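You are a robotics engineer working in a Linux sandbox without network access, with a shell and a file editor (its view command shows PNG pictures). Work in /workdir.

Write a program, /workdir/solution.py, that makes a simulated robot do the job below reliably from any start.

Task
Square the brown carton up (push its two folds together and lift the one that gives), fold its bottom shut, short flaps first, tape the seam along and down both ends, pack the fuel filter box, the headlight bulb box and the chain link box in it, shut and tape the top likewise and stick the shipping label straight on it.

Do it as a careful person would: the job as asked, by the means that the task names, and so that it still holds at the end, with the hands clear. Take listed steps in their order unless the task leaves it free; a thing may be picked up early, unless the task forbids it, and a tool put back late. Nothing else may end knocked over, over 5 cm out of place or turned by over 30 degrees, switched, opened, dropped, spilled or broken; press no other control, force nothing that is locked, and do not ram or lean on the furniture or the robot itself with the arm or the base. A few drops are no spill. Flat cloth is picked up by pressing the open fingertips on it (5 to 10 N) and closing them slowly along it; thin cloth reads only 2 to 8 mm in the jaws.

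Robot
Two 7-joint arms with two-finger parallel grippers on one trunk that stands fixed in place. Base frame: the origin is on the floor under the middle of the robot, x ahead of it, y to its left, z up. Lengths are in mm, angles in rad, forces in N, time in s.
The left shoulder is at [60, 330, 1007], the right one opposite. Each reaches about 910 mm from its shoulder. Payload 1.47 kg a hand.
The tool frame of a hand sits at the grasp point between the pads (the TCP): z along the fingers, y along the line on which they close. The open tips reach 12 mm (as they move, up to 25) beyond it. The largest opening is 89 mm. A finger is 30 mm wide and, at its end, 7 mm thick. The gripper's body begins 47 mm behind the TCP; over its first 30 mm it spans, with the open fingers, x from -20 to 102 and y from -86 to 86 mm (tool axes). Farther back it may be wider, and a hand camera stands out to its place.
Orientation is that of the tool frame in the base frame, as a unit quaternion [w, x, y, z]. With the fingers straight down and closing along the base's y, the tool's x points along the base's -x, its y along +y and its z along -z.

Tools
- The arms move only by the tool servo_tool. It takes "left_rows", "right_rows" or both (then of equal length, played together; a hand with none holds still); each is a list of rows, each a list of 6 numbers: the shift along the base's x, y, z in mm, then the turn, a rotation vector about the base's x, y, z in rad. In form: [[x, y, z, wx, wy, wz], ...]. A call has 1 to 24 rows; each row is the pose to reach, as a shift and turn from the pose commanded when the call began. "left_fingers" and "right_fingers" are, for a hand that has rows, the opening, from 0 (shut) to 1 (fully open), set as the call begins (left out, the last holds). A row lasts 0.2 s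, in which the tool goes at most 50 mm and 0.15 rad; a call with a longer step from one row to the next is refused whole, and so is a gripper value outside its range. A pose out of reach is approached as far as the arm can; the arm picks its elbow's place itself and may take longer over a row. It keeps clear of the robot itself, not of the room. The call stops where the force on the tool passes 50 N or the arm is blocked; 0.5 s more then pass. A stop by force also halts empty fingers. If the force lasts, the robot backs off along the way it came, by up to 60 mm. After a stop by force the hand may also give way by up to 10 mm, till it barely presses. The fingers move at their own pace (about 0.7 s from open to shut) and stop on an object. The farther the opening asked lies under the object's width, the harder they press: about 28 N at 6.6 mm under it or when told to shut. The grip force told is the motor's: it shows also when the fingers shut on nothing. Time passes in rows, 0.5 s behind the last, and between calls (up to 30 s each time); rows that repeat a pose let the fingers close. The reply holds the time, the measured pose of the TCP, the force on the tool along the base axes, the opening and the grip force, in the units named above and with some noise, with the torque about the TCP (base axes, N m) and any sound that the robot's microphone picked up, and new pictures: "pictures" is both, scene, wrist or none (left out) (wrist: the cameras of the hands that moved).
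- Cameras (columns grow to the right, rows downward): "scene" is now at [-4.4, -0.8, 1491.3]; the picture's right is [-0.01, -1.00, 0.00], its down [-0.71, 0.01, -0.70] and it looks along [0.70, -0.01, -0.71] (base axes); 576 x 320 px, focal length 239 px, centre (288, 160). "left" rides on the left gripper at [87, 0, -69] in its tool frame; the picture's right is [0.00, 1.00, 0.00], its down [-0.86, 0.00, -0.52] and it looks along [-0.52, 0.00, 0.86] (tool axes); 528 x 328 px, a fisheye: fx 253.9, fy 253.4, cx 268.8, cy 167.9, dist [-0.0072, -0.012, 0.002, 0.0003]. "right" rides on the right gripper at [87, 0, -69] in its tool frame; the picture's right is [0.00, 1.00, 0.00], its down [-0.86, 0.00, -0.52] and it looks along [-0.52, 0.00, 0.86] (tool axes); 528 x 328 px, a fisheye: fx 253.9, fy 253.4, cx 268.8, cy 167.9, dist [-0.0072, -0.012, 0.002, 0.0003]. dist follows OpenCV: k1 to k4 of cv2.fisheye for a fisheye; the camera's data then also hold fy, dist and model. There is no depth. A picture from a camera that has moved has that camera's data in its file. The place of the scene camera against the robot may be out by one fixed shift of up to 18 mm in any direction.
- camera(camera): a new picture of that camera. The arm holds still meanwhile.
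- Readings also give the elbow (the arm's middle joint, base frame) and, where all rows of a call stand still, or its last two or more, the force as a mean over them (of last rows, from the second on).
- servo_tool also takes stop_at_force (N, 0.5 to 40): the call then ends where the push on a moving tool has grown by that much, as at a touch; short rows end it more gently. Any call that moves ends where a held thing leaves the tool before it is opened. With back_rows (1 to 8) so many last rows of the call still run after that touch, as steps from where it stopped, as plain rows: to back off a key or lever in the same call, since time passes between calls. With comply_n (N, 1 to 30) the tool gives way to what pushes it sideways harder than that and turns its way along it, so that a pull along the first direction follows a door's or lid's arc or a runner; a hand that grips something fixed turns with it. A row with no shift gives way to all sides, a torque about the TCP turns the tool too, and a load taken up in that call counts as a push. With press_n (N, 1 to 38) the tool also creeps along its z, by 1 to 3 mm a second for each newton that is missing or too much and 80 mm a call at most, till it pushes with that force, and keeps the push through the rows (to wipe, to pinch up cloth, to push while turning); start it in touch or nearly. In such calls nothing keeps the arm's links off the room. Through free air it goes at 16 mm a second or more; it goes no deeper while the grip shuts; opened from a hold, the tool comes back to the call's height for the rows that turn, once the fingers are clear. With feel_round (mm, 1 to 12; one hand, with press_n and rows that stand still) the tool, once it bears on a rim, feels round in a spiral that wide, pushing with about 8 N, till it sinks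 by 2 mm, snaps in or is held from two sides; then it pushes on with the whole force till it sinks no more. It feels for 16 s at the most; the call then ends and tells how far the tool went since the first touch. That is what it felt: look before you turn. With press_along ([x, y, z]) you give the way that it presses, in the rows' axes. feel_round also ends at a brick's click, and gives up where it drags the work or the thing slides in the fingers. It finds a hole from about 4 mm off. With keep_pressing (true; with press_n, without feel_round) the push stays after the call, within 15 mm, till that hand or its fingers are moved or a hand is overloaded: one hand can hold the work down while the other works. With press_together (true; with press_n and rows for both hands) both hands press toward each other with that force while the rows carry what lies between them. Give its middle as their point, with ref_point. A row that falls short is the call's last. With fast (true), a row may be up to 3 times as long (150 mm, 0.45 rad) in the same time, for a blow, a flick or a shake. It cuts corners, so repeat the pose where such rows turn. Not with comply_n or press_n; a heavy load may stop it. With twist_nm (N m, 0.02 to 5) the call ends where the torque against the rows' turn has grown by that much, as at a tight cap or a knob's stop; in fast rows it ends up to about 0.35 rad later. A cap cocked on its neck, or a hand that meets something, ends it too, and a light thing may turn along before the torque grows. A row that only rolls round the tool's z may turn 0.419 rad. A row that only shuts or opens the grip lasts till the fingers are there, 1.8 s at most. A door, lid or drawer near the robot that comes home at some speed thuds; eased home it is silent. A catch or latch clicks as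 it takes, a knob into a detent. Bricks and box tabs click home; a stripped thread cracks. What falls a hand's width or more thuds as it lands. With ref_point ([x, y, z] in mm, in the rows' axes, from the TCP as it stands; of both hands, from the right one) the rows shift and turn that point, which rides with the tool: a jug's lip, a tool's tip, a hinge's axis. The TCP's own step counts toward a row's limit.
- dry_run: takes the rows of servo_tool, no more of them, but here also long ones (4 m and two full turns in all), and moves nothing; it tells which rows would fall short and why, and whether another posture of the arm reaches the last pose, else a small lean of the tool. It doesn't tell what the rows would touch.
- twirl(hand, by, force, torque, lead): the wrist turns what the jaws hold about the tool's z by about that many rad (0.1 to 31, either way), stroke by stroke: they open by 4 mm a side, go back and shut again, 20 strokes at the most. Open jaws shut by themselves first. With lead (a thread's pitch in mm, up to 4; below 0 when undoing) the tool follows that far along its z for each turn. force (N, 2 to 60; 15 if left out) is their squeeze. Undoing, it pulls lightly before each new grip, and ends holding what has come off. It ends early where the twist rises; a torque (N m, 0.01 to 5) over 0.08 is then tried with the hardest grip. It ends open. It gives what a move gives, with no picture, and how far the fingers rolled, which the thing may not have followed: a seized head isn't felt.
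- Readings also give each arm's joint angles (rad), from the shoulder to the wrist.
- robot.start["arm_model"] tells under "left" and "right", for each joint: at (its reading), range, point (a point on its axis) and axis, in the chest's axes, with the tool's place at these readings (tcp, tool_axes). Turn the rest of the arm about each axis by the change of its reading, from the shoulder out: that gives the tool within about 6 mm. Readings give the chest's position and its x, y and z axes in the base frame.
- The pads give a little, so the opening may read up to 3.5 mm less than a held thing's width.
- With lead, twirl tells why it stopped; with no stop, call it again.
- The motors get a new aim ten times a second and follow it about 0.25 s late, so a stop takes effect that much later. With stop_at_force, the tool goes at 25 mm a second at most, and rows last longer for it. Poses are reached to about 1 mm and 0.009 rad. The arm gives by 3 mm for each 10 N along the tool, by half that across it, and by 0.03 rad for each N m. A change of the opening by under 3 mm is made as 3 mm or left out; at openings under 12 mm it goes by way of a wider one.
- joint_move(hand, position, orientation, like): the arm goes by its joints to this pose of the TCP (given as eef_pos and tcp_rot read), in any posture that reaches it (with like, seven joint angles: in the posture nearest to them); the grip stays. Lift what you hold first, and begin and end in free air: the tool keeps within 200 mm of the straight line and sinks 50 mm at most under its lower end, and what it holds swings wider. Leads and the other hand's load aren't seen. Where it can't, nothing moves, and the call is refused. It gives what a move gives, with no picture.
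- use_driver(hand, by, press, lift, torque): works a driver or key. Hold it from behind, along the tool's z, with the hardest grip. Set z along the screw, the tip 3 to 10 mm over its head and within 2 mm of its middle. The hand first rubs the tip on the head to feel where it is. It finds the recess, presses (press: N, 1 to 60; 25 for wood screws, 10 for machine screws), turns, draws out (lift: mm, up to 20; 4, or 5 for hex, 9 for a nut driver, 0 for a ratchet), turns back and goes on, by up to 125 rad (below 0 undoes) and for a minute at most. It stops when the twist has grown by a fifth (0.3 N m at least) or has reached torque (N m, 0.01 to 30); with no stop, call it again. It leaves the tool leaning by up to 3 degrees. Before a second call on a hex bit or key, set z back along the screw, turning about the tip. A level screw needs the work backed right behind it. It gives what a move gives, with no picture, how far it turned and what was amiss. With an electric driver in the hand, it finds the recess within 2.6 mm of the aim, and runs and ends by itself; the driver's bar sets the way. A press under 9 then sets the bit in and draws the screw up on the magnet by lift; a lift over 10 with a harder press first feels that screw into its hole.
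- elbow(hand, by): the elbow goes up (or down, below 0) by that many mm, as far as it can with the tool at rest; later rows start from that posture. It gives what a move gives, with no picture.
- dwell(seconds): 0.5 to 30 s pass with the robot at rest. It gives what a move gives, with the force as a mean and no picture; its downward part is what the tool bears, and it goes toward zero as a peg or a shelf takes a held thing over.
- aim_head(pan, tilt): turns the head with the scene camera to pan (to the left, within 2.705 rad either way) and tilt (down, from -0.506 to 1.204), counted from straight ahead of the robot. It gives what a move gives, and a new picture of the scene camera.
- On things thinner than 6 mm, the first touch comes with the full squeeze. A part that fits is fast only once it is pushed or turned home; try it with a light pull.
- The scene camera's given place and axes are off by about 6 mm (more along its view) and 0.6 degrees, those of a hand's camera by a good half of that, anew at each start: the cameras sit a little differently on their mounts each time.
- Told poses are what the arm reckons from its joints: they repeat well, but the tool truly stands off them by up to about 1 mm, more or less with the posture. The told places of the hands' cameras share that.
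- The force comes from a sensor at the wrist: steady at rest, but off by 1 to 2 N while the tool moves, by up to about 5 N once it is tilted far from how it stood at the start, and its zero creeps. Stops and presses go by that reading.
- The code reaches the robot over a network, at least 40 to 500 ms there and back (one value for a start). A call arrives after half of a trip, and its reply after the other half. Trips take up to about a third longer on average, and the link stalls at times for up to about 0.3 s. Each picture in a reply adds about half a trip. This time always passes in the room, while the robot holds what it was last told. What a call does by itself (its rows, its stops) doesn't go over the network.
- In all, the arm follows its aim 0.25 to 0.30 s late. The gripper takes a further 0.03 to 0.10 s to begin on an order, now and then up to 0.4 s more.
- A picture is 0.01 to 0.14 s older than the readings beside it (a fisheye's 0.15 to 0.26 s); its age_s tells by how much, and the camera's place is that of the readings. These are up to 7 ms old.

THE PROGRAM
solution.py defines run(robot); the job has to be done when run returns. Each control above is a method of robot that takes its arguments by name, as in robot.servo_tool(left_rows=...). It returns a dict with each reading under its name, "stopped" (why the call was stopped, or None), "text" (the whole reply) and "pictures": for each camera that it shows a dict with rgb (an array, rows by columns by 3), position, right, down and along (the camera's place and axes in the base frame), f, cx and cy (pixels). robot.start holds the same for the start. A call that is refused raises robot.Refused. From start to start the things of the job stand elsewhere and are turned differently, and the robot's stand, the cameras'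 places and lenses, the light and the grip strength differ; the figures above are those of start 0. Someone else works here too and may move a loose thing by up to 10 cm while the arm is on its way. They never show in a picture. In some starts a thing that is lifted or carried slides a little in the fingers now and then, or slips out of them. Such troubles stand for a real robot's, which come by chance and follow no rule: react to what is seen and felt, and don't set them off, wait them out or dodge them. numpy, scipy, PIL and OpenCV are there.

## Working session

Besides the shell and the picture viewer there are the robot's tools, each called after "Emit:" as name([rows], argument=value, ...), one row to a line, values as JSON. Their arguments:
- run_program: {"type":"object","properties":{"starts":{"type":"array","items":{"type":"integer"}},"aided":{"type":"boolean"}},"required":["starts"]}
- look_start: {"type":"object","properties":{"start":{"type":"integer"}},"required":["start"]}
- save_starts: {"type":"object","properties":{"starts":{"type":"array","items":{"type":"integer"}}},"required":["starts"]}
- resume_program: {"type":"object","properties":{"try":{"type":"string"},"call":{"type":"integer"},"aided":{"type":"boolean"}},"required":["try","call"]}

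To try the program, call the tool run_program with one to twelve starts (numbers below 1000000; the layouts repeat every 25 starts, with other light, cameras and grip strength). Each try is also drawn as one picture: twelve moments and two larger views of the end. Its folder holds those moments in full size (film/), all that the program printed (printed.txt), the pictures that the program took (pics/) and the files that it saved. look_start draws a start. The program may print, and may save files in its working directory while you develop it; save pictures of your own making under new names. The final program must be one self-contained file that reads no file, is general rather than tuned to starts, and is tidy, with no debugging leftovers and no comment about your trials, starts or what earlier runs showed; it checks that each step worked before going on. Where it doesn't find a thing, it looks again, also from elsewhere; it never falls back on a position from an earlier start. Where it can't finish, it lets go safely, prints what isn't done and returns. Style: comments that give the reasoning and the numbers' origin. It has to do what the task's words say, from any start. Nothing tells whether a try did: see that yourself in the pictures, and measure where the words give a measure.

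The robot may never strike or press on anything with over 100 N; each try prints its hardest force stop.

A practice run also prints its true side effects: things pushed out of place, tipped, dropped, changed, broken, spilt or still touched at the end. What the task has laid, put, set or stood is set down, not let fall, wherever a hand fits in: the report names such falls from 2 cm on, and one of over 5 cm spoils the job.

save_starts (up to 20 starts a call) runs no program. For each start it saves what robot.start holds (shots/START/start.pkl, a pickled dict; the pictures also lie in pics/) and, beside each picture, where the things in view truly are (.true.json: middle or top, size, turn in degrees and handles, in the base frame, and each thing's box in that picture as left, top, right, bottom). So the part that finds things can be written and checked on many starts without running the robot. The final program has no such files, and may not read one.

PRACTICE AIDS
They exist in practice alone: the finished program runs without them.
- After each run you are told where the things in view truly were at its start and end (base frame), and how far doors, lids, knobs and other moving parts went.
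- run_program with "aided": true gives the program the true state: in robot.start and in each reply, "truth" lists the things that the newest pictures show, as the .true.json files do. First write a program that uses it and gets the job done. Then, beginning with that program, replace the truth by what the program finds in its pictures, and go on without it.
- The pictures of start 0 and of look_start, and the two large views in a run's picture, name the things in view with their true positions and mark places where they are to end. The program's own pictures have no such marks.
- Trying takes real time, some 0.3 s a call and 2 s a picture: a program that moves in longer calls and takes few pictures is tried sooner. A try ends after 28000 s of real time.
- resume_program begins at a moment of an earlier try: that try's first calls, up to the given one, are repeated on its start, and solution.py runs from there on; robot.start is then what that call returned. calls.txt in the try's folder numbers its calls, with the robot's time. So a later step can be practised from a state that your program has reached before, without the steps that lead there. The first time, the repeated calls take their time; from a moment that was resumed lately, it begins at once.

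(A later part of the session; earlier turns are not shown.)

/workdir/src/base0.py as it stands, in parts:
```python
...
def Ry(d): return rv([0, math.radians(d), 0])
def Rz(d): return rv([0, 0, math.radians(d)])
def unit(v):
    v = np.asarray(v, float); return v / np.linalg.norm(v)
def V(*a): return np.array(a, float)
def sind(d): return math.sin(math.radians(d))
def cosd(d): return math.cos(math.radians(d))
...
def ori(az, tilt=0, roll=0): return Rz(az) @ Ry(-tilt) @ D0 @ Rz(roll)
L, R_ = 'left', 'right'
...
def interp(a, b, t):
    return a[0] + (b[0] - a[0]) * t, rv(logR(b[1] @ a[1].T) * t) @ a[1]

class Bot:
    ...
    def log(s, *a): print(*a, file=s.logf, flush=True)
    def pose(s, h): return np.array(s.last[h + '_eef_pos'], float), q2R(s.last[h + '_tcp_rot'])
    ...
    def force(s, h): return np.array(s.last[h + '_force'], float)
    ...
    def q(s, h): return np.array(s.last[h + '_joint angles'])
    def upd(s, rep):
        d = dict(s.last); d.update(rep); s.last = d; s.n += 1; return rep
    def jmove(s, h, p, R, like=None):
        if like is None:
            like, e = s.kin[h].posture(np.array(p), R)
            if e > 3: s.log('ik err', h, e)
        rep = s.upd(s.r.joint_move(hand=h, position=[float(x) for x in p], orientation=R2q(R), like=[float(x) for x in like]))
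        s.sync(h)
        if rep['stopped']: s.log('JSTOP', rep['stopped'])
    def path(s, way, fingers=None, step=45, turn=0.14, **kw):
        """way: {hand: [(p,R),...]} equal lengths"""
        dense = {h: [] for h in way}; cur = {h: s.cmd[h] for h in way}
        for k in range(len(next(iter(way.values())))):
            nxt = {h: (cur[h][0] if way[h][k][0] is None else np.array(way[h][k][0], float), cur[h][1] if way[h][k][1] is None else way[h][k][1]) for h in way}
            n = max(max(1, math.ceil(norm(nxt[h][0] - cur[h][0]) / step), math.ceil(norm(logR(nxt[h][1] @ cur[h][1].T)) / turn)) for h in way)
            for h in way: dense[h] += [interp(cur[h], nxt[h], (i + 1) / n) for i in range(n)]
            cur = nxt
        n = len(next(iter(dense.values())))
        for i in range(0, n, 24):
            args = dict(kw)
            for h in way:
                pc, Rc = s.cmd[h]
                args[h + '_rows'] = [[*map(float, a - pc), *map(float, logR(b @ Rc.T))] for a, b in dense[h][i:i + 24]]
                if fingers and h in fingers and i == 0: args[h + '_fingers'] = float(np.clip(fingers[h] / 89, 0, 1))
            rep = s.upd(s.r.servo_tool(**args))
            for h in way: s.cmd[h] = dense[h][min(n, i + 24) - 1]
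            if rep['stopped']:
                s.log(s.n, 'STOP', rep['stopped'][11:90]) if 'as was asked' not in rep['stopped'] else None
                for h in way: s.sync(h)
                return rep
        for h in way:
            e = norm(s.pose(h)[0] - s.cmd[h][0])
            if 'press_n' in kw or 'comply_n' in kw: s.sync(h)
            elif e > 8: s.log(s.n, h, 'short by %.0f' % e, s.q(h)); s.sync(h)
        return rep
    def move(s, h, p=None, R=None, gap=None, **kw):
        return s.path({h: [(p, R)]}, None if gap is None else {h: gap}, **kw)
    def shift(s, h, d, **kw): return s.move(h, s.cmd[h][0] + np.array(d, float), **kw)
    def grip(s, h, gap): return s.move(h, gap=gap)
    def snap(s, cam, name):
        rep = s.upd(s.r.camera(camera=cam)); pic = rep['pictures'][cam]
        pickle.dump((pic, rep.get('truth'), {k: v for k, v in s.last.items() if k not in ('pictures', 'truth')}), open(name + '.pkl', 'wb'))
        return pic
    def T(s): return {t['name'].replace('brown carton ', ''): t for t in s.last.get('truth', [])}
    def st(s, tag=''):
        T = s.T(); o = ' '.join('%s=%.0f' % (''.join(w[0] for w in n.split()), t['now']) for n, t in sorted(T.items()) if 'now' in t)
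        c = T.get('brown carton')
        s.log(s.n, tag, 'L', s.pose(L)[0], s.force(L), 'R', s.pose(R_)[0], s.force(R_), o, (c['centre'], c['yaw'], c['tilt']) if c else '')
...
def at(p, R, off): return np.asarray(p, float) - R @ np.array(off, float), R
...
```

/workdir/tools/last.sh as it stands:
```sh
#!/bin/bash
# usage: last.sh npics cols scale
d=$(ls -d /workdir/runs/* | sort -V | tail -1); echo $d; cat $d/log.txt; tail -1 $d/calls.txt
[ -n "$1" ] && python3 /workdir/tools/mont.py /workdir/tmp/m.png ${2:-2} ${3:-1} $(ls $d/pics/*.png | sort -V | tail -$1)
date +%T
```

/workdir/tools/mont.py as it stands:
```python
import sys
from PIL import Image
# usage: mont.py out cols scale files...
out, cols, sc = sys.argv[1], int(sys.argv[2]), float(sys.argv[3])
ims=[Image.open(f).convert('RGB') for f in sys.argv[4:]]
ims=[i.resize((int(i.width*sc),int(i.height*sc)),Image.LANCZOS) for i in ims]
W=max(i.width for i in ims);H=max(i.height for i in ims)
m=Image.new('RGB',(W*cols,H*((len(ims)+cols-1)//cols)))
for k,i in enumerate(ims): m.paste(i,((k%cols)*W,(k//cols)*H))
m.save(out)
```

```bash
cd /workdir; tools/last.sh 5 3 1.1
```

```text
/workdir/runs/010_start2
[-0.5  0.3 -0.   1.8  1.6  1.6  0.8]
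[-0.6  1.7  8.1]
8 above roller [-0.2 -2.  10.9] F [0. 0. 0.] M 0.13 22.1 [ 61.1 -18.7  -0.8] [] [-0.5  0.4 -0.   1.9  1.6  1.6  0.7]
9 touch roller [ 0.1 -1.9 -0.7] F [0.8 0.1 1.7] M 0.14 22.1 [ 60.5 -18.7  -1.1] [] [-0.5  0.4 -0.   1.9  1.6  1.6  0.7]
10 press roller [-0.3 -1.8 -1.4] F [0.6 0.  2.8] M 0.14 22.1 [ 60.8 -18.6  -1. ] [] [-0.5  0.4 -0.   1.9  1.6  1.6  0.7]
11 roll roller [19.2 -1.5 -1.8] F [-0.   0.4  3.5] M 0.04 22.1 [ 60.5 -18.8  -1. ] [] [-0.5  0.4 -0.   1.9  1.6  1.6  0.6]
12 roll roller [41.3 -1.3 -2.4] F [-0.2  0.   5. ] M 0.01 22.1 [ 60.8 -18.6  -0.5] [] [-0.5  0.3 -0.   2.   1.6  1.6  0.6]
13 roll roller [61.3 -1.6 -1.8] F [ 0.3 -0.2  5.2] M 0.06 22.1 [ 60.3 -18.8  -0.3] [] [-0.5  0.3 -0.   2.1  1.5  1.6  0.6]
14 roll roller [80.3 -1.2 -1.7] F [-0.1 -0.2  6.5] M 0.01 22.1 [ 60.4 -18.4  -0.3] [] [-0.5  0.2 -0.   2.2  1.5  1.6  0.6]
16 lift roller [110.1  -2.2  12.6] F [ 0.7 -0.  -0.4] M 0.15 22.1 [ 60.7 -18.4  -0.7] [] [-0.5  0.1 -0.   2.3  1.5  1.6  0.6]
18 down roller [128.6  -2.1  -0.5] F [-0.1 -0.3  5. ] M 0.00 22.1 [ 60.9 -19.1   0.3] [] [-0.5  0.1 -0.   2.4  1.5  1.6  0.5]
19 down roller [139.8  -2.4  -3.4] F [ 0.8  0.1 -0.1] M -0.04 22.1 [ 60.3 -19.3  -0.8] [] [-0.5  0.4 -0.   2.   1.6  1.6  1.1]
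20 a120 roller [189.8  -3.5  17.2] F [ 0.7 -0.  -0.2] M -0.09 22.1 [ 58.9 -19.3   0. ] [] [-0.5  0.3 -0.   2.1  1.5  1.6  1.2]
21 a130 roller [189.5  -1.8  17.3] F [ 0.9  0.1 -0.5] M -0.14 22.1 [ 59.4 -18.9   0.3] [] [-0.5  0.5 -0.   2.   1.6  1.6  1.4]
22 a138 roller [190.4  -1.4  17.9] F [ 0.7  0.  -0.4] M -0.20 22.1 [ 58.6 -19.3  -0. ] [] [-0.5  0.5 -0.   1.9  1.6  1.6  1.5]
24 a140 roller [269.6  -2.2  57.1] F [ 0.7  0.2 -0.2] M -0.21 22.1 [ 58.2 -19.4  -0. ] [] [-0.5  0.3 -0.   2.2  1.5  1.6  1.5]
25 a150 roller [270.4  -0.8  57.4] F [ 0.7  0.2 -0.1] M -0.25 22.1 [ 58.5 -19.   -0.4] [] [-0.5  0.4 -0.   2.1  1.6  1.6  1.7]
26 a156 roller [270.   -1.7  57.2] F [ 0.8  0.4 -0.3] M -0.28 21.4 [ 58.3 -18.8   0.5] [] [-0.5  0.5 -0.   2.1  1.6  1.6  1.7]
27 a162 roller [269.5  -2.4  60.8] F [-1.8  0.1  6. ] M -0.07 22.1 [ 57.9 -18.5  -0.2] [] [-0.5  0.5 -0.   2.1  1.6  1.6  1.8]
['fuel filter box', 'inside', 'headlight bulb box', 'shipping label', 'front bottom flap', 'left bottom flap', 'red tape gun', 'left wall', 'back wall', 'back top flap', 'back bottom flap', 'front top flap', 'left top flap', 'label stand', 'carton leaflet', 'oily plank']
42 68.1 s camera
00:14:22
```

View /workdir/tmp/m.png

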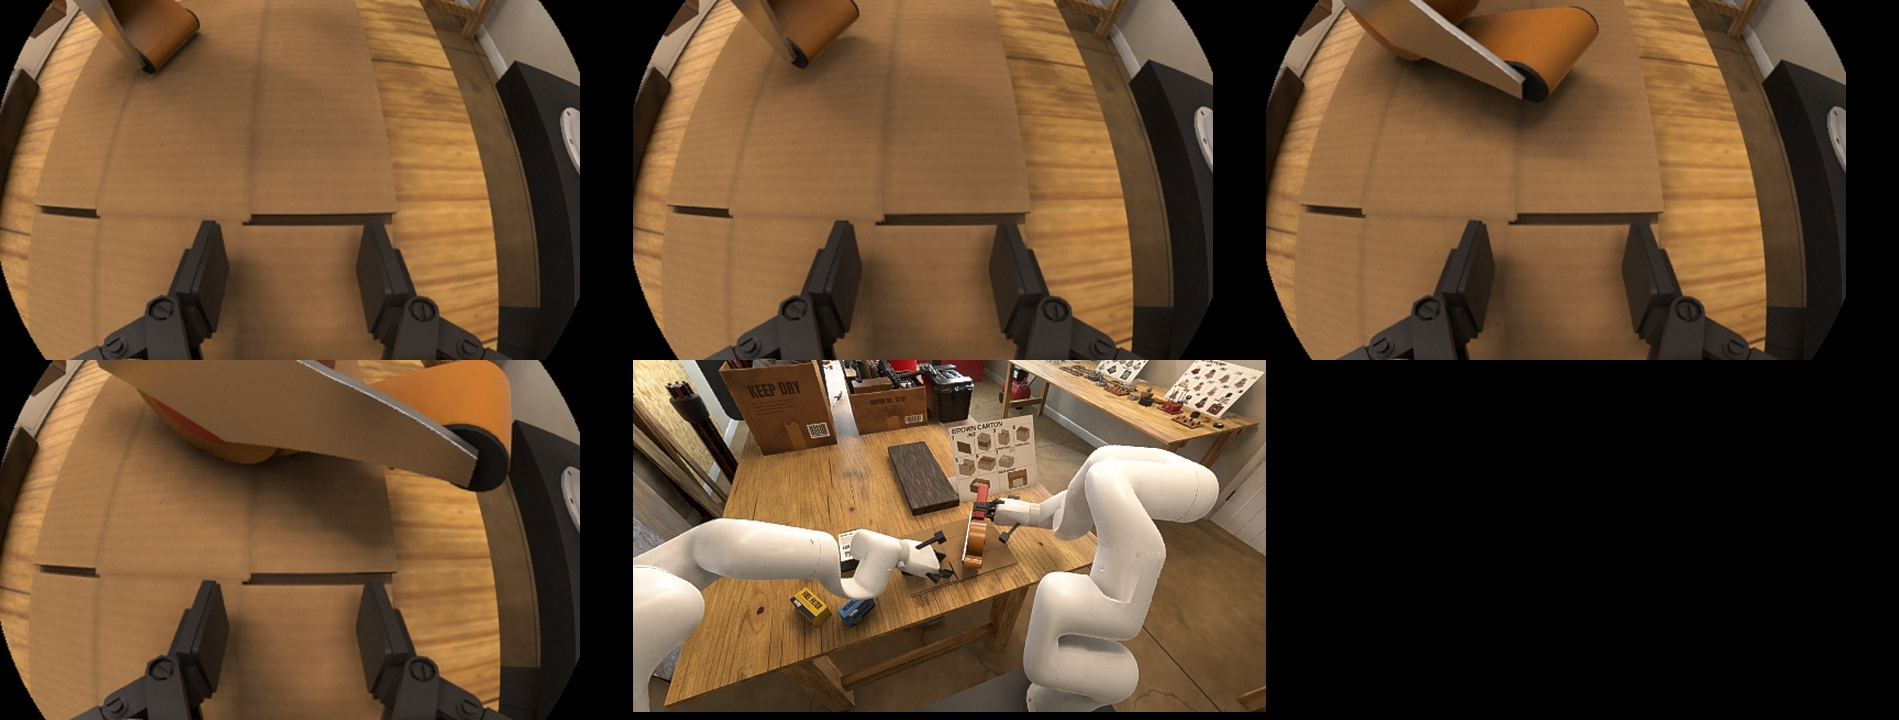

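```bash
cd /workdir
cat > src/e7.py <<'E'
def run(robot):
    b = Bot(robot)
    b.jmove(R_, V(550, -280, 950), ori(0, 0))
    b.jmove(L, V(480, 100, 1050), ori(-40, 10))
    b.upd(robot.aim_head(pan=-0.35, tilt=0.9))
    b.move(R_, V(550, -280, 835), ori(0, 0), gap=89)
    b.shift(R_, [0, 0, -30], step=3, stop_at_force=5); b.st('press')
    b.path({R_: [(None, None)] * 3 + [(b.cmd[R_][0] + V(-70, 0, 0), None)]}, step=15, press_n=8); b.st('drag')
    b.shift(R_, [0, 0, 80]); b.st('up')
    b.move(R_, V(480, -430, 920), gap=60)
    b.snap('scene', 's0')
    c = V(*b.T()['brown carton']['centre']); c[2] = 800
    RL = ori(-90, 15, -90); RR = ori(90, 9, 90)
    b.log(RL[:, 0], RL[:, 1], RR[:, 0], RR[:, 1])
    tipL = V(0, 7 * np.sign(-RL[1, 1]), 24.6); tipR = V(0, 30 * np.sign(-RR[1, 1]), 21.5)
    b.move(L, *at(c + V(0, 112, 100), RL, tipL), gap=0)
    b.move(L, *at(c + V(0, 112, 4), RL, tipL), step=20)
    b.move(R_, *at(c + V(0, -268, 3.5), RR, tipR), step=20); b.st('down')
    b.log(b.q(L), b.q(R_))
    b.shift(R_, [0, 40, 0], step=3, stop_at_force=5); b.st('touch')
    pL = b.pose(L)[0] + b.pose(L)[1] @ tipL; pR = b.pose(R_)[0] + b.pose(R_)[1] @ tipR; b.log(pL, pR)
    H = V(c[0], c[1] + 112 - 212, 801.75)
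    def fold(a, squeeze):
        r = 150 - squeeze
        return at(H + V(0, -r * cosd(a) - 2, r * sind(a) + 1.75 - 9.4 + 3.5 * max(0, 1 - a / 60)), RR, tipR)
    for a, sq in ((2, 12), (4, 14), (7, 14), (12, 12), (20, 8), (30, 5)):
        b.move(R_, *fold(a, sq), step=8); b.st('a%d' % a)
    for a in (45, 60, 75, 85):
        b.path({R_: [fold(a - 7, 3), fold(a, 3)], L: [at(c + V(0, 112, 4 + (x - 30) * .2), ori(-90, 15 + (x - 30) * .5, -90), tipL) for x in (a - 7, a)]}, step=10); b.st('a%d' % a)
    b.snap('scene', 's1')
    b.shift(L, [0, 60, 200]); b.st('Loff')
    for a in (95, 105, 115, 125, 135, 145, 135, 125, 115, 105, 95, 90):
        b.move(R_, *fold(a, 3), step=8); b.st('a%d' % a)
    b.shift(R_, [0, -20, 40], step=8); b.st('back')
    b.snap('scene', 's3')
E
cat src/base0.py src/e7.py > solution.py
```

```text
(no output)
```

Emit:
run_program(starts=[2], aided=true)

```text
start 2: the program ran to its end; ended at 67 s after 39 calls; force stops 3, the hardest at 58 N; side effects: none; picture: runs/011_start2/film.png
truly, at the start (base frame, mm): brown carton middle [550.0, -185.0, 802.0], turned -90.0 degrees; fuel filter box middle [477.0, 179.0, 822.0], turned -147.0 degrees; brown carton inside top [508.0, -185.0, 878.0], turned -90.0 degrees; headlight bulb box middle [433.0, 63.0, 820.0], turned -59.0 degrees; chain link box middle [627.0, 164.0, 814.0], turned -51.0 degrees; shipping label middle [622.0, 40.0, 875.0], turned -90.0 degrees; brown carton left bottom flap middle [468.0, -155.0, 808.0], turned to 0.0 degrees (shut 90.0, open 0.0); brown carton front bottom flap middle [464.0, -185.0, 802.0], turned to 0.0 degrees (shut 90.0, open 0.0); brown carton back bottom flap middle [464.0, -335.0, 811.0], turned to 0.0 degrees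 (shut 90.0, open 0.0); brown carton left wall middle [550.0, -155.0, 808.0], turned to 2.0 degrees (shut 90.0, open 0.0); brown carton back wall middle [550.0, -335.0, 811.0], turned to 178.0 degrees (shut 90.0, open 0.0); brown carton left top flap middle [632.0, -155.0, 808.0], turned to 0.0 degrees (shut 90.0, open 0.0); label stand middle [640.0, 40.0, 837.0], turned -90.0 degrees; brown carton front top flap middle [636.0, -185.0, 802.0], turned to 0.0 degrees (shut 90.0, open 0.0); brown carton back top flap middle [636.0, -335.0, 811.0], turned to 0.0 degrees (shut 90.0, open 0.0)
truly, at the end (base frame, mm): brown carton middle [493.0, -108.0, 807.0], turned -91.0 degrees; fuel filter box middle [477.0, 179.0, 822.0], turned -147.0 degrees; brown carton inside top [450.0, -110.0, 883.0], turned -91.0 degrees; headlight bulb box middle [433.0, 63.0, 820.0], turned -59.0 degrees; chain link box middle [627.0, 164.0, 814.0], turned -51.0 degrees; shipping label middle [622.0, 40.0, 875.0], turned -90.0 degrees; brown carton back wall middle [490.0, -258.0, 811.0], turned to 178.0 degrees (shut 90.0, open 0.0); brown carton back top flap middle [576.0, -260.0, 812.0], turned to -0.3 degrees (shut 90.0, open 0.0); brown carton back bottom flap middle [403.0, -256.0, 810.0], turned to -0.6 degrees (shut 90.0, open 0.0); brown carton left wall middle [494.0, -78.0, 815.0], turned to 2.0 degrees (shut 90.0, open 0.0); label stand middle [640.0, 40.0, 837.0], turned -90.0 degrees; brown carton left top flap middle [576.0, -80.0, 817.0], turned to -0.9 degrees (shut 90.0, open 0.0); brown carton left bottom flap middle [412.0, -76.0, 814.0], turned to -0.5 degrees (shut 90.0, open 0.0); brown carton front top flap middle [580.0, -110.0, 810.0], turned to 1.3 degrees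 (shut 90.0, open 0.0); brown carton front bottom flap middle [407.0, -106.0, 807.0], turned to 0.9 degrees (shut 90.0, open 0.0); red tape gun middle [559.0, -576.0, 829.0], turned 10.0 degrees
truly, parts that move: brown carton left bottom flap turns from 90 (shut) to 0 (open) degrees: 0 at the start, -0.5 to 0 on the way, -0.5 at the end; brown carton front bottom flap turns from 90 (shut) to 0 (open) degrees: 0 at the start, 0 to 0.9 on the way, 0.9 at the end; brown carton back bottom flap turns from 90 (shut) to 0 (open) degrees: 0 at the start, -0.6 to 0 on the way, -0.6 at the end; brown carton left wall turns from 90 (shut) to 0 (open) degrees: 2 at the start, 2 to 2 on the way, 2 at the end; brown carton back wall turns from 90 (shut) to 0 (open) degrees: 178 at the start, 178 to 178 on the way, 178 at the end; brown carton left top flap turns from 90 (shut) to 0 (open) degrees: 0 at the start, -0.9 to 0 on the way, -0.9 at the end; brown carton front top flap turns from 90 (shut) to 0 (open) degrees: 0 at the start, 0 to 1.3 on the way, 1.3 at the end; brown carton back top flap turns from 90 (shut) to 0 (open) degrees: 0 at the start, -0.3 to 0 on the way, -0.3 at the end
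```

```bash
cd /workdir; tools/last.sh 2 2 1.1 | sed -E 's/ [a-z]{3}=-?0//g'
```

```text
/workdir/runs/011_start2
5 press L [ 480.1  100.  1049.8] [-0.1 -0.1  0.1] R [ 550.  -279.9  825.7] [0.3 0.2 0.3] bw=178 lw=2 ([550.0, -185.0, 802.0], -90.0, 0)
6 drag L [ 480.1  100.  1049.8] [-0.1 -0.3 -0.1] R [ 484.3 -280.2  825.2] [3.1 0.2 6.2] bw=178 lw=2 ([489.0, -185.0, 802.0], -90.0, 0)
7 up L [ 480.2   99.9 1049.9] [ 0.  -0.1  0.2] R [ 479.5 -279.7  899.4] [ 0.1  0.1 -0.1] bw=178 lw=2 ([488.0, -185.0, 802.0], -90.0, 0)
[1. 0. 0.] [-0.  -1.   0.3] [ 1. -0.  0.] [ 0.  -1.  -0.2]
12 down L [487.2 -59.8 826.2] [-0.2  0.   0. ] R [ 484.5 -426.6  826.2] [-2.1 -0.6  5.1] bw=178 lw=2 ([487.0, -185.0, 805.0], -90.0, 2)
[0.6 0.4 0.1 1.9 0.3 0.6 0.5] [-0.1  0.1 -0.2  2.3  0.3  0.8 -0.5]
13 touch L [487.3 -59.7 826.2] [-0.1 -0.1  0. ] R [ 484.6 -421.1  826.4] [1.  0.7 1.8] bw=178 lw=2 ([487.0, -183.0, 805.0], -90.0, 2)
[487.3 -72.9 804.3] [ 484.7 -447.6  800.7]
14 a2 L [488.2 -58.1 825.9] [0.  2.5 0.6] R [ 487.4 -401.1  826.9] [-0.8 -4.8  2.8] bw=178 lw=2 ([487.0, -174.0, 804.0], -90.0, 1)
15 a4 L [488.5 -56.  825. ] [-0.1  5.  -0.3] R [ 486.4 -398.6  828.5] [ 0.  -5.2 -0.9] bw=178 lw=2 ([487.0, -172.0, 804.0], -90.0, 1)
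16 a7 L [488.6 -55.6 825.1] [ 0.   5.6 -0.5] R [ 486.4 -398.3  836.2] [ 0.  -5.5 -0.5] bw=178 lw=2 ([488.0, -172.0, 806.0], -90.0, 0)
17 a12 L [488.6 -55.7 825. ] [ 0.   5.6 -0.3] R [ 486.5 -398.1  848.4] [-0.2 -5.  -0.3] bw=178 lw=2 ([488.0, -172.0, 810.0], -90.0, 2)
18 a20 L [488.5 -55.8 825. ] [ 0.3  5.1 -0.7] R [ 486.2 -396.6  867.5] [-0.2 -4.9 -0.2] bw=178 lw=2 ([487.0, -172.0, 815.0], -90.0, 5)
19 a30 L [489.  -54.4 825.1] [-0.2  7.8  0.3] R [ 486.4 -391.2  891.3] [-0.2 -8.9  0.8] bw=178 lw=2 ([488.0, -169.0, 822.0], -90.0, 9)
20 right short by 10 [-0.  -0.1 -0.1  2.2  0.2  1.  -0.2]
20 left short by 12 [0.5 0.4 0.2 2.  0.5 0.5 0.3]
20 a45 L [491.  -45.2 824.8] [ 0.  15.  -0.4] R [ 487.7 -375.   925.5] [ -0.7 -17.9   4.1] bw=178 lw=2 ([490.0, -160.0, 833.0], -90.0, 15)
21 STOP row 5 (right hand): the force on the tool passed its limit at 50 N (the reading
21 a60 L [491.7 -39.9 824.2] [-2.3  2.1  3.1] R [ 490.1 -361.4  949.5] [ 0.5 -2.7  0.5] bw=178 lw=2 ([491.0, -154.0, 841.0], -90.0, 19)
22 STOP row 7 (right hand): the force on the tool passed its limit at 52 N (the reading
22 a75 L [497.6 -28.1 824.2] [-1.7  1.   2. ] R [ 492.4 -335.   972.4] [ 0.6 -1.2  0.2] bw=178 lw=2 ([496.0, -141.0, 849.0], -90.0, 23)
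23 STOP row 7 (right hand): the force on the tool passed its limit at 58 N (the reading
23 a85 L [500.5 -23.8 824. ] [ 0.7  0.6 -1.3] R [ 494.  -322.6  979.2] [ 0.2 -0.5  0.1] bw=178 lw=2 ([499.0, -137.0, 852.0], -91.0, 25)
25 Loff L [ 499.5   34.6 1024.8] [-0.5 -0.1  0.2] R [ 493.8 -322.3  979.6] [0.2 0.2 0. ] bbf=-1 bw=178 fbf=1 ftf=1 ltf=-1 lw=2 ([493.0, -108.0, 807.0], -91.0, 2)
26 a95 L [ 499.6   34.7 1024.2] [-0.3  0.1  0.2] R [ 487.  -249.   966.8] [0.1 0.  0.1] bbf=-1 bw=178 fbf=1 ftf=1 ltf=-1 lw=2 ([493.0, -108.0, 807.0], -91.0, 2)
27 a105 L [ 499.6   34.7 1024.2] [-0.3  0.  -0.1] R [ 487.6 -224.   962.7] [ 0.2 -0.2 -0.1] bbf=-1 bw=178 fbf=1 ftf=1 ltf=-1 lw=2 ([493.0, -108.0, 807.0], -91.0, 2)
28 a115 L [ 499.6   34.7 1024.2] [-0.3 -0.3 -0.2] R [ 487.1 -199.7  953.6] [0.1 0.1 0.1] bbf=-1 bw=178 fbf=1 ftf=1 ltf=-1 lw=2 ([493.0, -108.0, 807.0], -91.0, 2)
29 a125 L [ 499.6   34.7 1024.2] [-0.6 -0.1  0.3] R [ 487.7 -177.7  940.7] [ 0.  -0.1  0.2] bbf=-1 bw=178 fbf=1 ftf=1 ltf=-1 lw=2 ([493.0, -108.0, 807.0], -91.0, 2)
30 a135 L [ 499.7   34.7 1024.2] [-0.3 -0.1 -0.1] R [ 487.4 -157.6  924.8] [-0.1 -0.1 -0.3] bbf=-1 bw=178 fbf=1 ftf=1 ltf=-1 lw=2 ([493.0, -108.0, 807.0], -91.0, 2)
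31 a145 L [ 499.7   34.7 1024.2] [-0.2 -0.3 -0.1] R [ 487.7 -141.6  904.8] [0.  0.2 0.3] bbf=-1 bw=178 fbf=1 ftf=1 ltf=-1 lw=2 ([493.0, -108.0, 807.0], -91.0, 2)
32 a135 L [ 499.7   34.7 1024.2] [-0.2  0.1  0. ] R [ 487.3 -158.   924.5] [0.3 0.1 0.1] bbf=-1 bw=178 fbf=1 ftf=1 ltf=-1 lw=2 ([493.0, -108.0, 807.0], -91.0, 2)
33 a125 L [ 499.7   34.7 1024.2] [-0.3 -0.2  0. ] R [ 487.1 -177.3  941.5] [ 0.   0.3 -0.1] bbf=-1 bw=178 fbf=1 ftf=1 ltf=-1 lw=2 ([493.0, -108.0, 807.0], -91.0, 2)
34 a115 L [ 499.7   34.6 1024.2] [ 0.1 -0.2  0. ] R [ 487.1 -199.9  954.4] [ 0.1  0.2 -0.1] bbf=-1 bw=178 fbf=1 ftf=1 ltf=-1 lw=2 ([493.0, -108.0, 807.0], -91.0, 2)
35 a105 L [ 499.6   34.7 1024.2] [-0.4  0.1 -0.1] R [ 486.9 -224.   963.6] [0.1 0.2 0.3] bbf=-1 bw=178 fbf=1 ftf=1 ltf=-1 lw=2 ([493.0, -108.0, 807.0], -91.0, 2)
36 a95 L [ 499.7   34.7 1024.2] [0.1 0.  0.1] R [ 487.2 -249.8  967.1] [ 0.  -0.1  0. ] bbf=-1 bw=178 fbf=1 ftf=1 ltf=-1 lw=2 ([493.0, -108.0, 807.0], -91.0, 2)
37 a90 L [ 499.7   34.7 1024.2] [ 0.  -0.2 -0.3] R [ 487.5 -261.8  968. ] [0.2 0.1 0.1] bbf=-1 bw=178 fbf=1 ftf=1 ltf=-1 lw=2 ([493.0, -108.0, 807.0], -91.0, 2)
38 back L [ 499.7   34.7 1024.2] [-0.2 -0.2  0. ] R [ 487.5 -281.9 1007.6] [ 0.2  0.2 -0.1] bbf=-1 bw=178 fbf=1 ftf=1 ltf=-1 lw=2 ([493.0, -108.0, 807.0], -91.0, 2)
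39 66.3 s camera
00:17:27
```

```bash
cd /workdir
sed -i "s/elif e > 8: s.log(s.n, h, 'short by %.0f' % e, s.q(h)); s.sync(h)/elif e > 6 + norm(s.force(h)): s.log(s.n, h, 'short by %.0f' % e, s.q(h))/; s/o = ' '.join('%s=%.0f' % (''.join(w\[0\] for w in n.split()), t\['now'\]) for n, t in sorted(T.items()) if 'now' in t)/o = ' '.join('%s=%.1f' % (''.join(w[0] for w in n.split()), t['now']) for n, t in sorted(T.items()) if abs(t.get('now', 0)) > 1)/" src/base0.py
cat > src/e7.py <<'E'
def run(robot):
    b = Bot(robot)
    b.move(R_, V(480, -440, 920), gap=25)
    c = V(*b.T()['brown carton']['centre']); c[2] = 800
    RL = ori(-90, 14, -90); RR = ori(90, 15, 90)
    tipL = V(0, 7, 24.6); tipR = V(0, 12.5, 25.3)
    b.move(L, *at(c + V(0, 112, 100), RL, tipL), gap=0)
    b.move(L, *at(c + V(0, 112, 10), RL, tipL), step=20)
    b.shift(L, [0, 0, -12], step=2, stop_at_force=2)
    b.move(R_, *at(c + V(0, -305, 10), RR, tipR), step=20)
    b.shift(R_, [0, 0, -12], step=2, stop_at_force=2)
    def tips(tag):
        pL = b.pose(L)[0] + b.pose(L)[1] @ tipL; pR = b.pose(R_)[0] + b.pose(R_)[1] @ tipR; T = b.T(); C = T.get('brown carton')
        b.log(b.n, tag, pL, b.force(L), pR, b.force(R_), T['left wall']['now'], C and (C['centre'], C['tilt']))
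    tips('table')
    b.shift(R_, [0, 0, 7.5]); tips('up')
    b.shift(R_, [0, 70, 0], step=4, stop_at_force=5); tips('touch')
    for i in range(3): b.shift(R_, [0, 5, 0]); tips('push')
    for i in range(3): b.shift(R_, [0, 1, 4]); tips('lift')
    for i in range(3):
        if b.T()['left wall']['now'] < 3: b.shift(R_, [0, 4, 0]); tips('push')
    if b.T()['left wall']['now'] < 3: return
    H = V(c[0], c[1] + 112 - 210, 803.5)
    def fold(a, squeeze):
        r = 150 - squeeze
        return at(H + V(0, -r * cosd(a), r * sind(a)), ori(90, np.interp(a, [60, 100], [15, 6]), 90), tipR)
    for a, sq in ((12, 12), (20, 8), (30, 6)):
        b.move(R_, *fold(a, sq), step=8); tips('a%d' % a)
    for a in (45, 60, 75, 85):
        b.path({R_: [fold(a - 7, 5), fold(a, 5)], L: [at(c + V(0, 112, 4 + (x - 30) * .2), ori(-90, 15 + (x - 30) * .5, -90), tipL) for x in (a - 7, a)]}, step=10); tips('a%d' % a)
    b.shift(L, [0, 60, 200]); tips('Loff')
    for a in (95, 105, 115, 125, 135, 145, 130, 115, 105, 95, 90):
        b.move(R_, *fold(a, 4), step=8); tips('a%d' % a)
    b.shift(R_, [0, -20, 40], step=8); tips('back')
    b.snap('scene', 's3')
E
cat src/base0.py src/e7.py > solution.py
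```

```text
(no output)
```

Emit:
resume_program(try="011_start2", call=9, aided=true)

```text
start 2: the program ran to its end; ended at 76 s after 36 calls; force stops 0; side effects: none; picture: runs/012_start2/film.png
truly, at the start (base frame, mm): brown carton middle [550.0, -185.0, 802.0], turned -90.0 degrees; fuel filter box middle [477.0, 179.0, 822.0], turned -147.0 degrees; brown carton inside top [508.0, -185.0, 878.0], turned -90.0 degrees; headlight bulb box middle [433.0, 63.0, 820.0], turned -59.0 degrees; chain link box middle [627.0, 164.0, 814.0], turned -51.0 degrees; shipping label middle [622.0, 40.0, 875.0], turned -90.0 degrees; brown carton left bottom flap middle [468.0, -155.0, 808.0], turned to 0.0 degrees (shut 90.0, open 0.0); brown carton front bottom flap middle [464.0, -185.0, 802.0], turned to 0.0 degrees (shut 90.0, open 0.0); brown carton back bottom flap middle [464.0, -335.0, 811.0], turned to 0.0 degrees (shut 90.0, open 0.0); brown carton left wall middle [550.0, -155.0, 808.0], turned to 2.0 degrees (shut 90.0, open 0.0); brown carton back wall middle [550.0, -335.0, 811.0], turned to 178.0 degrees (shut 90.0, open 0.0); brown carton left top flap middle [632.0, -155.0, 808.0], turned to 0.0 degrees (shut 90.0, open 0.0); label stand middle [640.0, 40.0, 837.0], turned -90.0 degrees; brown carton front top flap middle [636.0, -185.0, 802.0], turned to 0.0 degrees (shut 90.0, open 0.0); brown carton back top flap middle [636.0, -335.0, 811.0], turned to 0.0 degrees (shut 90.0, open 0.0)
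truly, at the end (base frame, mm): brown carton middle [489.0, -186.0, 802.0], turned -91.0 degrees; fuel filter box middle [477.0, 179.0, 822.0], turned -147.0 degrees; brown carton inside top [447.0, -185.0, 878.0], turned -91.0 degrees; headlight bulb box middle [433.0, 63.0, 820.0], turned -59.0 degrees; chain link box middle [627.0, 164.0, 814.0], turned -51.0 degrees; shipping label middle [622.0, 40.0, 875.0], turned -90.0 degrees; brown carton back wall middle [489.0, -195.0, 955.0], turned to 93.5 degrees (shut 90.0, open 0.0); brown carton right wall middle [487.0, -297.0, 878.0], turned to 86.5 degrees (shut 90.0, open 0.0); brown carton back top flap middle [575.0, -196.0, 956.0], turned to -1.2 degrees (shut 90.0, open 0.0); brown carton back bottom flap middle [402.0, -194.0, 955.0], turned to 0.0 degrees (shut 90.0, open 0.0); brown carton right top flap middle [570.0, -298.0, 878.0], turned to -0.0 degrees (shut 90.0, open 0.0); brown carton right bottom flap middle [405.0, -296.0, 878.0], turned to 0.0 degrees (shut 90.0, open 0.0); brown carton left wall middle [490.0, -83.0, 879.0], turned to 86.5 degrees (shut 90.0, open 0.0); brown carton left bottom flap middle [408.0, -82.0, 879.0], turned to 0.0 degrees (shut 90.0, open 0.0); brown carton left top flap middle [572.0, -85.0, 879.0], turned to 1.3 degrees (shut 90.0, open 0.0); label stand middle [640.0, 40.0, 837.0], turned -90.0 degrees
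truly, parts that move: brown carton left bottom flap turns from 90 (shut) to 0 (open) degrees: 0 at the start, 0 to 0 on the way, 0 at the end; brown carton front bottom flap turns from 90 (shut) to 0 (open) degrees: 0 at the start, 0 to 0.3 on the way, 0.3 at the end; brown carton back bottom flap turns from 90 (shut) to 0 (open) degrees: 0 at the start, 0 to 0 on the way, 0 at the end; brown carton left wall turns from 90 (shut) to 0 (open) degrees: 2 at the start, 2 to 135.1 on the way, 86.5 at the end; brown carton back wall turns from 90 (shut) to 0 (open) degrees: 178 at the start, 44.9 to 178 on the way, 93.5 at the end; brown carton left top flap turns from 90 (shut) to 0 (open) degrees: 0 at the start, 0 to 7.3 on the way, 1.3 at the end; brown carton front top flap turns from 90 (shut) to 0 (open) degrees: 0 at the start, 0 to 0.3 on the way, 0.3 at the end; brown carton back top flap turns from 90 (shut) to 0 (open) degrees: 0 at the start, -3.7 to 0 on the way, -1.2 at the end
```

```bash
cd /workdir; tools/last.sh 1 1 1.1
```

```text
/workdir/runs/012_start2
6 table [488.2 -73.  802.8] [0.  0.2 0.4] [ 487.8 -489.6  801.6] [-0.1 -0.1  0.5] 2.0 ([488.0, -185.0, 802.0], 0)
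7 up [488.2 -73.  802.8] [-0.1  0.2  0.1] [ 487.6 -489.4  809. ] [ 0.   0.  -0.2] 2.0 ([488.0, -185.0, 802.0], 0)
8 touch [489.2 -70.6 802.9] [-0.2  1.   0.1] [ 488.3 -426.4  809. ] [ 0.  -1.1 -0.6] 2.0 ([489.0, -174.0, 802.0], 0)
9 push [489.9 -69.  802.9] [-0.2  3.6  1. ] [ 487.5 -424.3  809.5] [-0.1 -4.2 -0.7] 2.0 ([489.0, -172.0, 802.0], 0)
10 push [490.7 -66.8 803. ] [-0.7  7.1  2. ] [ 487.2 -421.3  809.9] [ 0.  -8.4 -0.2] 2.0 ([490.0, -170.0, 802.0], 0)
11 push [491.3 -64.9 802.9] [-0.7  9.9  2.8] [ 487.7 -418.8  810.1] [  0.  -11.8  -0.2] 2.1 ([490.0, -167.0, 802.0], 0)
12 lift [491.5 -63.9 802.9] [-0.9 11.1  3. ] [ 487.2 -417.9  814.2] [ -0.2 -12.9  -0.3] 2.1 ([490.0, -167.0, 803.0], 1)
13 lift [491.5 -63.6 802.9] [-0.8 11.3  3.3] [ 487.5 -417.5  818.3] [  0.  -13.1   0.1] 2.1 ([490.0, -166.0, 804.0], 1)
14 lift [491.6 -63.4 802.9] [-0.7 11.5  3.4] [ 487.7 -417.3  822.9] [ -0.3 -12.9  -0.3] 2.1 ([490.0, -166.0, 806.0], 2)
15 push [492.  -62.4 803. ] [-0.8 13.5  4. ] [ 487.8 -414.9  823.5] [ -0.5 -16.    0.7] 7.5 ([491.0, -165.0, 802.0], 0)
16 a12 [490.8 -67.7 803.1] [0.  5.8 1.9] [ 486.7 -420.2  832.4] [ 0.3 -4.7  0. ] 8.2 ([490.0, -170.0, 804.0], 1)
17 a20 [490.5 -67.7 802.8] [0.  5.6 1.1] [ 487.2 -418.9  852.1] [ 0.  -4.6  0. ] 7.8 ([490.0, -170.0, 810.0], 4)
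18 a30 [490.4 -66.7 802.8] [-0.9  7.   2. ] [ 487.9 -413.4  878. ] [ 0.3 -9.6  1.5] 7.7 ([490.0, -169.0, 818.0], 9)
19 a45 [488.5 -69.2 805. ] [-0.5  3.7 -1.5] [ 487.2 -388.1  906.5] [-0.1 -3.6  0.5] 41.2 ([488.0, -173.0, 805.0], 0)
20 a60 [488.6 -69.3 809.1] [-0.4  2.6 -1.3] [ 486.6 -357.4  929.8] [ 0.1 -2.7  0.7] 59.0 ([488.0, -174.0, 805.0], 2)
21 a75 [489.4 -69.6 812.9] [-0.1  3.1 -0.4] [ 488.  -322.5  946.8] [-0.2 -3.4  4.3] 75.4 ([489.0, -175.0, 806.0], 3)
22 a85 [488.8 -71.4 816.1] [ 0.8 -0.3  2.5] [ 488.3 -296.8  953.3] [-0.1 -2.5  6.7] 87.1 ([489.0, -178.0, 807.0], 3)
23 Loff [ 488.6  -10.5 1014.8] [-0.2  0.  -0.2] [ 488.3 -296.6  952.8] [ 0.5 -2.   6.1] 84.0 ([489.0, -177.0, 802.0], 0)
24 a95 [ 488.7  -10.6 1014.9] [-0.4 -0.3 -0.1] [ 488.3 -270.5  953.4] [ 1.  -0.9  6.4] 94.0 ([489.0, -177.0, 802.0], 0)
25 a105 [ 488.7  -10.6 1014.9] [-0.4 -0.3 -0.3] [ 488.5 -244.7  949.8] [1.  0.3 6.8] 104.2 ([489.0, -177.0, 802.0], 0)
26 a115 [ 488.6  -10.6 1015. ] [-0.4 -0.4 -0.3] [ 488.5 -219.7  940.5] [0.4 1.3 6.3] 114.7 ([489.0, -177.0, 802.0], 0)
27 a125 [ 488.7  -10.6 1014.9] [-0.1 -0.2 -0.1] [ 488.2 -197.9  926.4] [0.7 1.8 4.1] 125.3 ([489.0, -177.0, 802.0], 0)
28 a135 [ 488.6  -10.7 1015. ] [-0.1 -0.4 -0.2] [ 487.7 -181.2  910.2] [-0.5 -2.6  6.5] 135.0 ([488.0, -180.0, 802.0], 0)
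29 a145 [ 488.   -10.9 1015.3] [-0.4 -0.3 -0.1] [ 492.3 -173.   909.6] [ -8.  -17.5  37.5] 135.1 ([492.0, -173.0, 802.0], 0)
30 STOP row 5 (right hand): the held thing left the tool; the commanded pose is now the
30 a130 [ 488.8  -10.7 1014.9] [-0.1 -0.1 -0.1] [ 486.6 -188.8  915.1] [0.  0.1 0.3] 132.4 ([487.0, -183.0, 802.0], 0)
31 a115 [ 488.7  -10.7 1014.9] [-0.1 -0.5 -0.2] [ 487.6 -221.3  936.6] [-1.1  0.7  2.3] 118.3 ([488.0, -185.0, 802.0], 0)
32 a105 [ 488.7  -10.6 1014.9] [-0.2 -0.5  0. ] [ 488.1 -245.3  946.4] [-0.6  1.2  4. ] 108.7 ([489.0, -186.0, 802.0], 0)
33 a95 [ 488.6  -10.6 1015. ] [-0.6 -0.2  0.1] [ 488.  -270.3  951.9] [-1.   1.1  5.2] 98.8 ([489.0, -186.0, 802.0], 0)
34 a90 [ 488.6  -10.6 1015. ] [-0.1 -0.1  0. ] [ 488.3 -283.1  952.8] [-2.1  0.4  6.5] 93.9 ([489.0, -186.0, 802.0], 0)
35 back [ 488.8  -10.7 1014.9] [-0.3 -0.3  0. ] [ 487.8 -303.7  989.2] [0.1 0.4 0. ] 86.5 ([489.0, -186.0, 802.0], 0)
45 75.4 s camera
00:20:53
```

```bash
cd /workdir
cat >> src/base0.py <<'E'
def frame(z, x):
    z = unit(z); x = unit(np.array(x, float) - z * (z @ np.array(x, float))); return np.column_stack([x, np.cross(z, x), z])
def clamp_pose(c, az, h, lean, half):
    sgn = 1 if h == L else -1
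    M = Rz(az) @ Ry(lean)
    R = M @ frame([0, -sgn, -1], [1, 0, 0])
    return at(c + M @ V(0, sgn * half, 0), R, [0, 7 * sgn, 24.6])
def cart(b):
    T = b.T(); return {''.join(w[0] for w in n.split()): (t['centre'], t['now']) for n, t in T.items() if 'wall' in n}
E
cat > src/e8.py <<'E'
def run(robot):
    b = Bot(robot)
    T = b.T(); c = (V(*T['left wall']['centre']) + V(*T['right wall']['centre'])) / 2; az = -1
    def both(lst, **kw): b.path({h: [clamp_pose(cc, a, h, lean, half) for cc, a, lean, half in lst] for h in (L, R_)}, **kw)
    both([(c + V(0, 0, 120), az, -30, 135)], fingers={L: 0, R_: 0})
    both([(c, az, -45, 130)]); b.log(b.q(L), b.q(R_))
    both([(c, az, -45, 102)], step=5); b.st('sq')
    both([(c + V(0, 0, 30), az, -45, 102)], step=10); b.st('lift')
    c2 = V(490, -190, 923)
    both([(c2 + V(0, 0, z), 0, a, 102) for a, z in ((-30, 10), (-15, 30), (0, 40), (15, 40), (30, 35), (45, 10))], step=15, turn=0.09); b.st('turned'); b.log(b.q(L), b.q(R_), cart(b))
    both([(c2 + V(0, 0, -6), 0, 45, 102)], step=1.5, stop_at_force=1.5); b.st('set'); b.log(cart(b))
    b.snap('scene', 'a')
    b.path({L: [(b.cmd[L][0] + V(0, 30, 0), None)], R_: [(b.cmd[R_][0] + V(0, -30, 0), None)]}, step=6); b.st('rel')
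    both([(c2 + V(0, 0, 160), 0, 0, 150)]); b.log(cart(b))
    b.snap('scene', 'b')
    for n, t in b.T().items():
        if 'flap' in n: b.log(n, t['centre'], t['pivot'], t['now'])
E
cat src/base0.py src/e8.py > solution.py
```

```text
(no output)
```

Emit:
resume_program(try="012_start2", call=45, aided=true)

```text
start 2: the program crashed; ended at 76 s after 0 calls; force stops 0; side effects: none; picture: runs/013_start2/film.png
truly, at the start (base frame, mm): brown carton middle [550.0, -185.0, 802.0], turned -90.0 degrees; fuel filter box middle [477.0, 179.0, 822.0], turned -147.0 degrees; brown carton inside top [508.0, -185.0, 878.0], turned -90.0 degrees; headlight bulb box middle [433.0, 63.0, 820.0], turned -59.0 degrees; chain link box middle [627.0, 164.0, 814.0], turned -51.0 degrees; shipping label middle [622.0, 40.0, 875.0], turned -90.0 degrees; brown carton left bottom flap middle [468.0, -155.0, 808.0], turned to 0.0 degrees (shut 90.0, open 0.0); brown carton front bottom flap middle [464.0, -185.0, 802.0], turned to 0.0 degrees (shut 90.0, open 0.0); brown carton back bottom flap middle [464.0, -335.0, 811.0], turned to 0.0 degrees (shut 90.0, open 0.0); brown carton left wall middle [550.0, -155.0, 808.0], turned to 2.0 degrees (shut 90.0, open 0.0); brown carton back wall middle [550.0, -335.0, 811.0], turned to 178.0 degrees (shut 90.0, open 0.0); brown carton left top flap middle [632.0, -155.0, 808.0], turned to 0.0 degrees (shut 90.0, open 0.0); label stand middle [640.0, 40.0, 837.0], turned -90.0 degrees; brown carton front top flap middle [636.0, -185.0, 802.0], turned to 0.0 degrees (shut 90.0, open 0.0); brown carton back top flap middle [636.0, -335.0, 811.0], turned to 0.0 degrees (shut 90.0, open 0.0)
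truly, at the end (base frame, mm): brown carton middle [489.0, -186.0, 802.0], turned -91.0 degrees; fuel filter box middle [477.0, 179.0, 822.0], turned -147.0 degrees; brown carton inside top [447.0, -185.0, 878.0], turned -91.0 degrees; headlight bulb box middle [433.0, 63.0, 820.0], turned -59.0 degrees; chain link box middle [627.0, 164.0, 814.0], turned -51.0 degrees; shipping label middle [622.0, 40.0, 875.0], turned -90.0 degrees; brown carton back wall middle [489.0, -195.0, 955.0], turned to 93.5 degrees (shut 90.0, open 0.0); brown carton right wall middle [487.0, -297.0, 878.0], turned to 86.5 degrees (shut 90.0, open 0.0); brown carton back top flap middle [575.0, -196.0, 956.0], turned to -1.2 degrees (shut 90.0, open 0.0); brown carton back bottom flap middle [402.0, -194.0, 955.0], turned to 0.0 degrees (shut 90.0, open 0.0); brown carton right top flap middle [570.0, -298.0, 878.0], turned to -0.0 degrees (shut 90.0, open 0.0); brown carton right bottom flap middle [405.0, -296.0, 878.0], turned to 0.0 degrees (shut 90.0, open 0.0); brown carton left wall middle [490.0, -83.0, 879.0], turned to 86.5 degrees (shut 90.0, open 0.0); brown carton left bottom flap middle [408.0, -82.0, 879.0], turned to 0.0 degrees (shut 90.0, open 0.0); brown carton left top flap middle [572.0, -85.0, 879.0], turned to 1.3 degrees (shut 90.0, open 0.0); label stand middle [640.0, 40.0, 837.0], turned -90.0 degrees
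truly, parts that move: brown carton left bottom flap turns from 90 (shut) to 0 (open) degrees: 0 at the start, 0 to 0 on the way, 0 at the end; brown carton front bottom flap turns from 90 (shut) to 0 (open) degrees: 0 at the start, 0 to 0.3 on the way, 0.3 at the end; brown carton back bottom flap turns from 90 (shut) to 0 (open) degrees: 0 at the start, 0 to 0 on the way, 0 at the end; brown carton left wall turns from 90 (shut) to 0 (open) degrees: 2 at the start, 2 to 135.1 on the way, 86.5 at the end; brown carton back wall turns from 90 (shut) to 0 (open) degrees: 178 at the start, 44.9 to 178 on the way, 93.5 at the end; brown carton left top flap turns from 90 (shut) to 0 (open) degrees: 0 at the start, 0 to 7.3 on the way, 1.3 at the end; brown carton front top flap turns from 90 (shut) to 0 (open) degrees: 0 at the start, 0 to 0.3 on the way, 0.3 at the end; brown carton back top flap turns from 90 (shut) to 0 (open) degrees: 0 at the start, -3.7 to 0 on the way, -1.2 at the end
Traceback (most recent call last):
  File "solution.py", line 149, in run
    T = b.T(); c = (V(*T['left wall']['centre']) + V(*T['right wall']['centre'])) / 2; az = -1
                                                      ~^^^^^^^^^^^^^^
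KeyError: 'right wall'
```

```bash
cd /workdir; tools/last.sh 2 2 1.1
```

```text
/workdir/runs/013_start2
45 75.4 s camera
00:23:52
```

View /workdir/tmp/m.png

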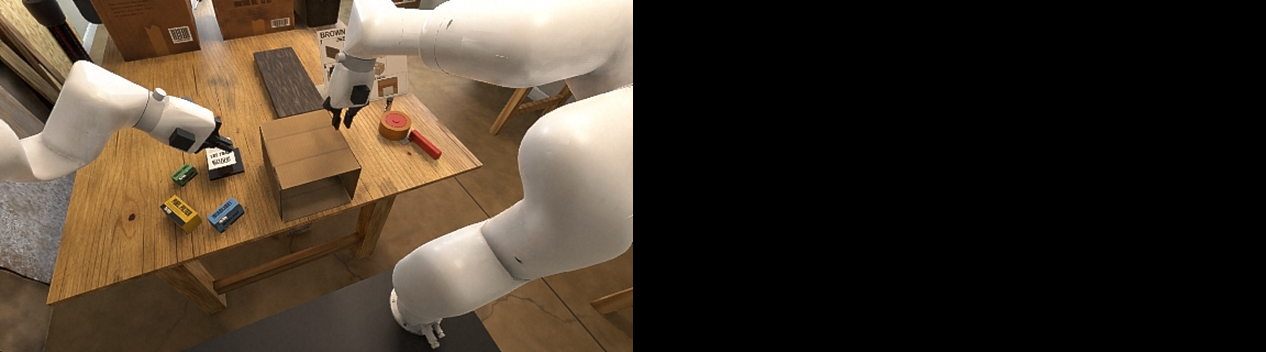

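```bash
cd /workdir; sed -i "s/    T = b.T(); c = .*/    c = V(488.5, -190, 878.5); az = -1/" src/e8.py; cat src/base0.py src/e8.py > solution.py
```

```text
(no output)
```

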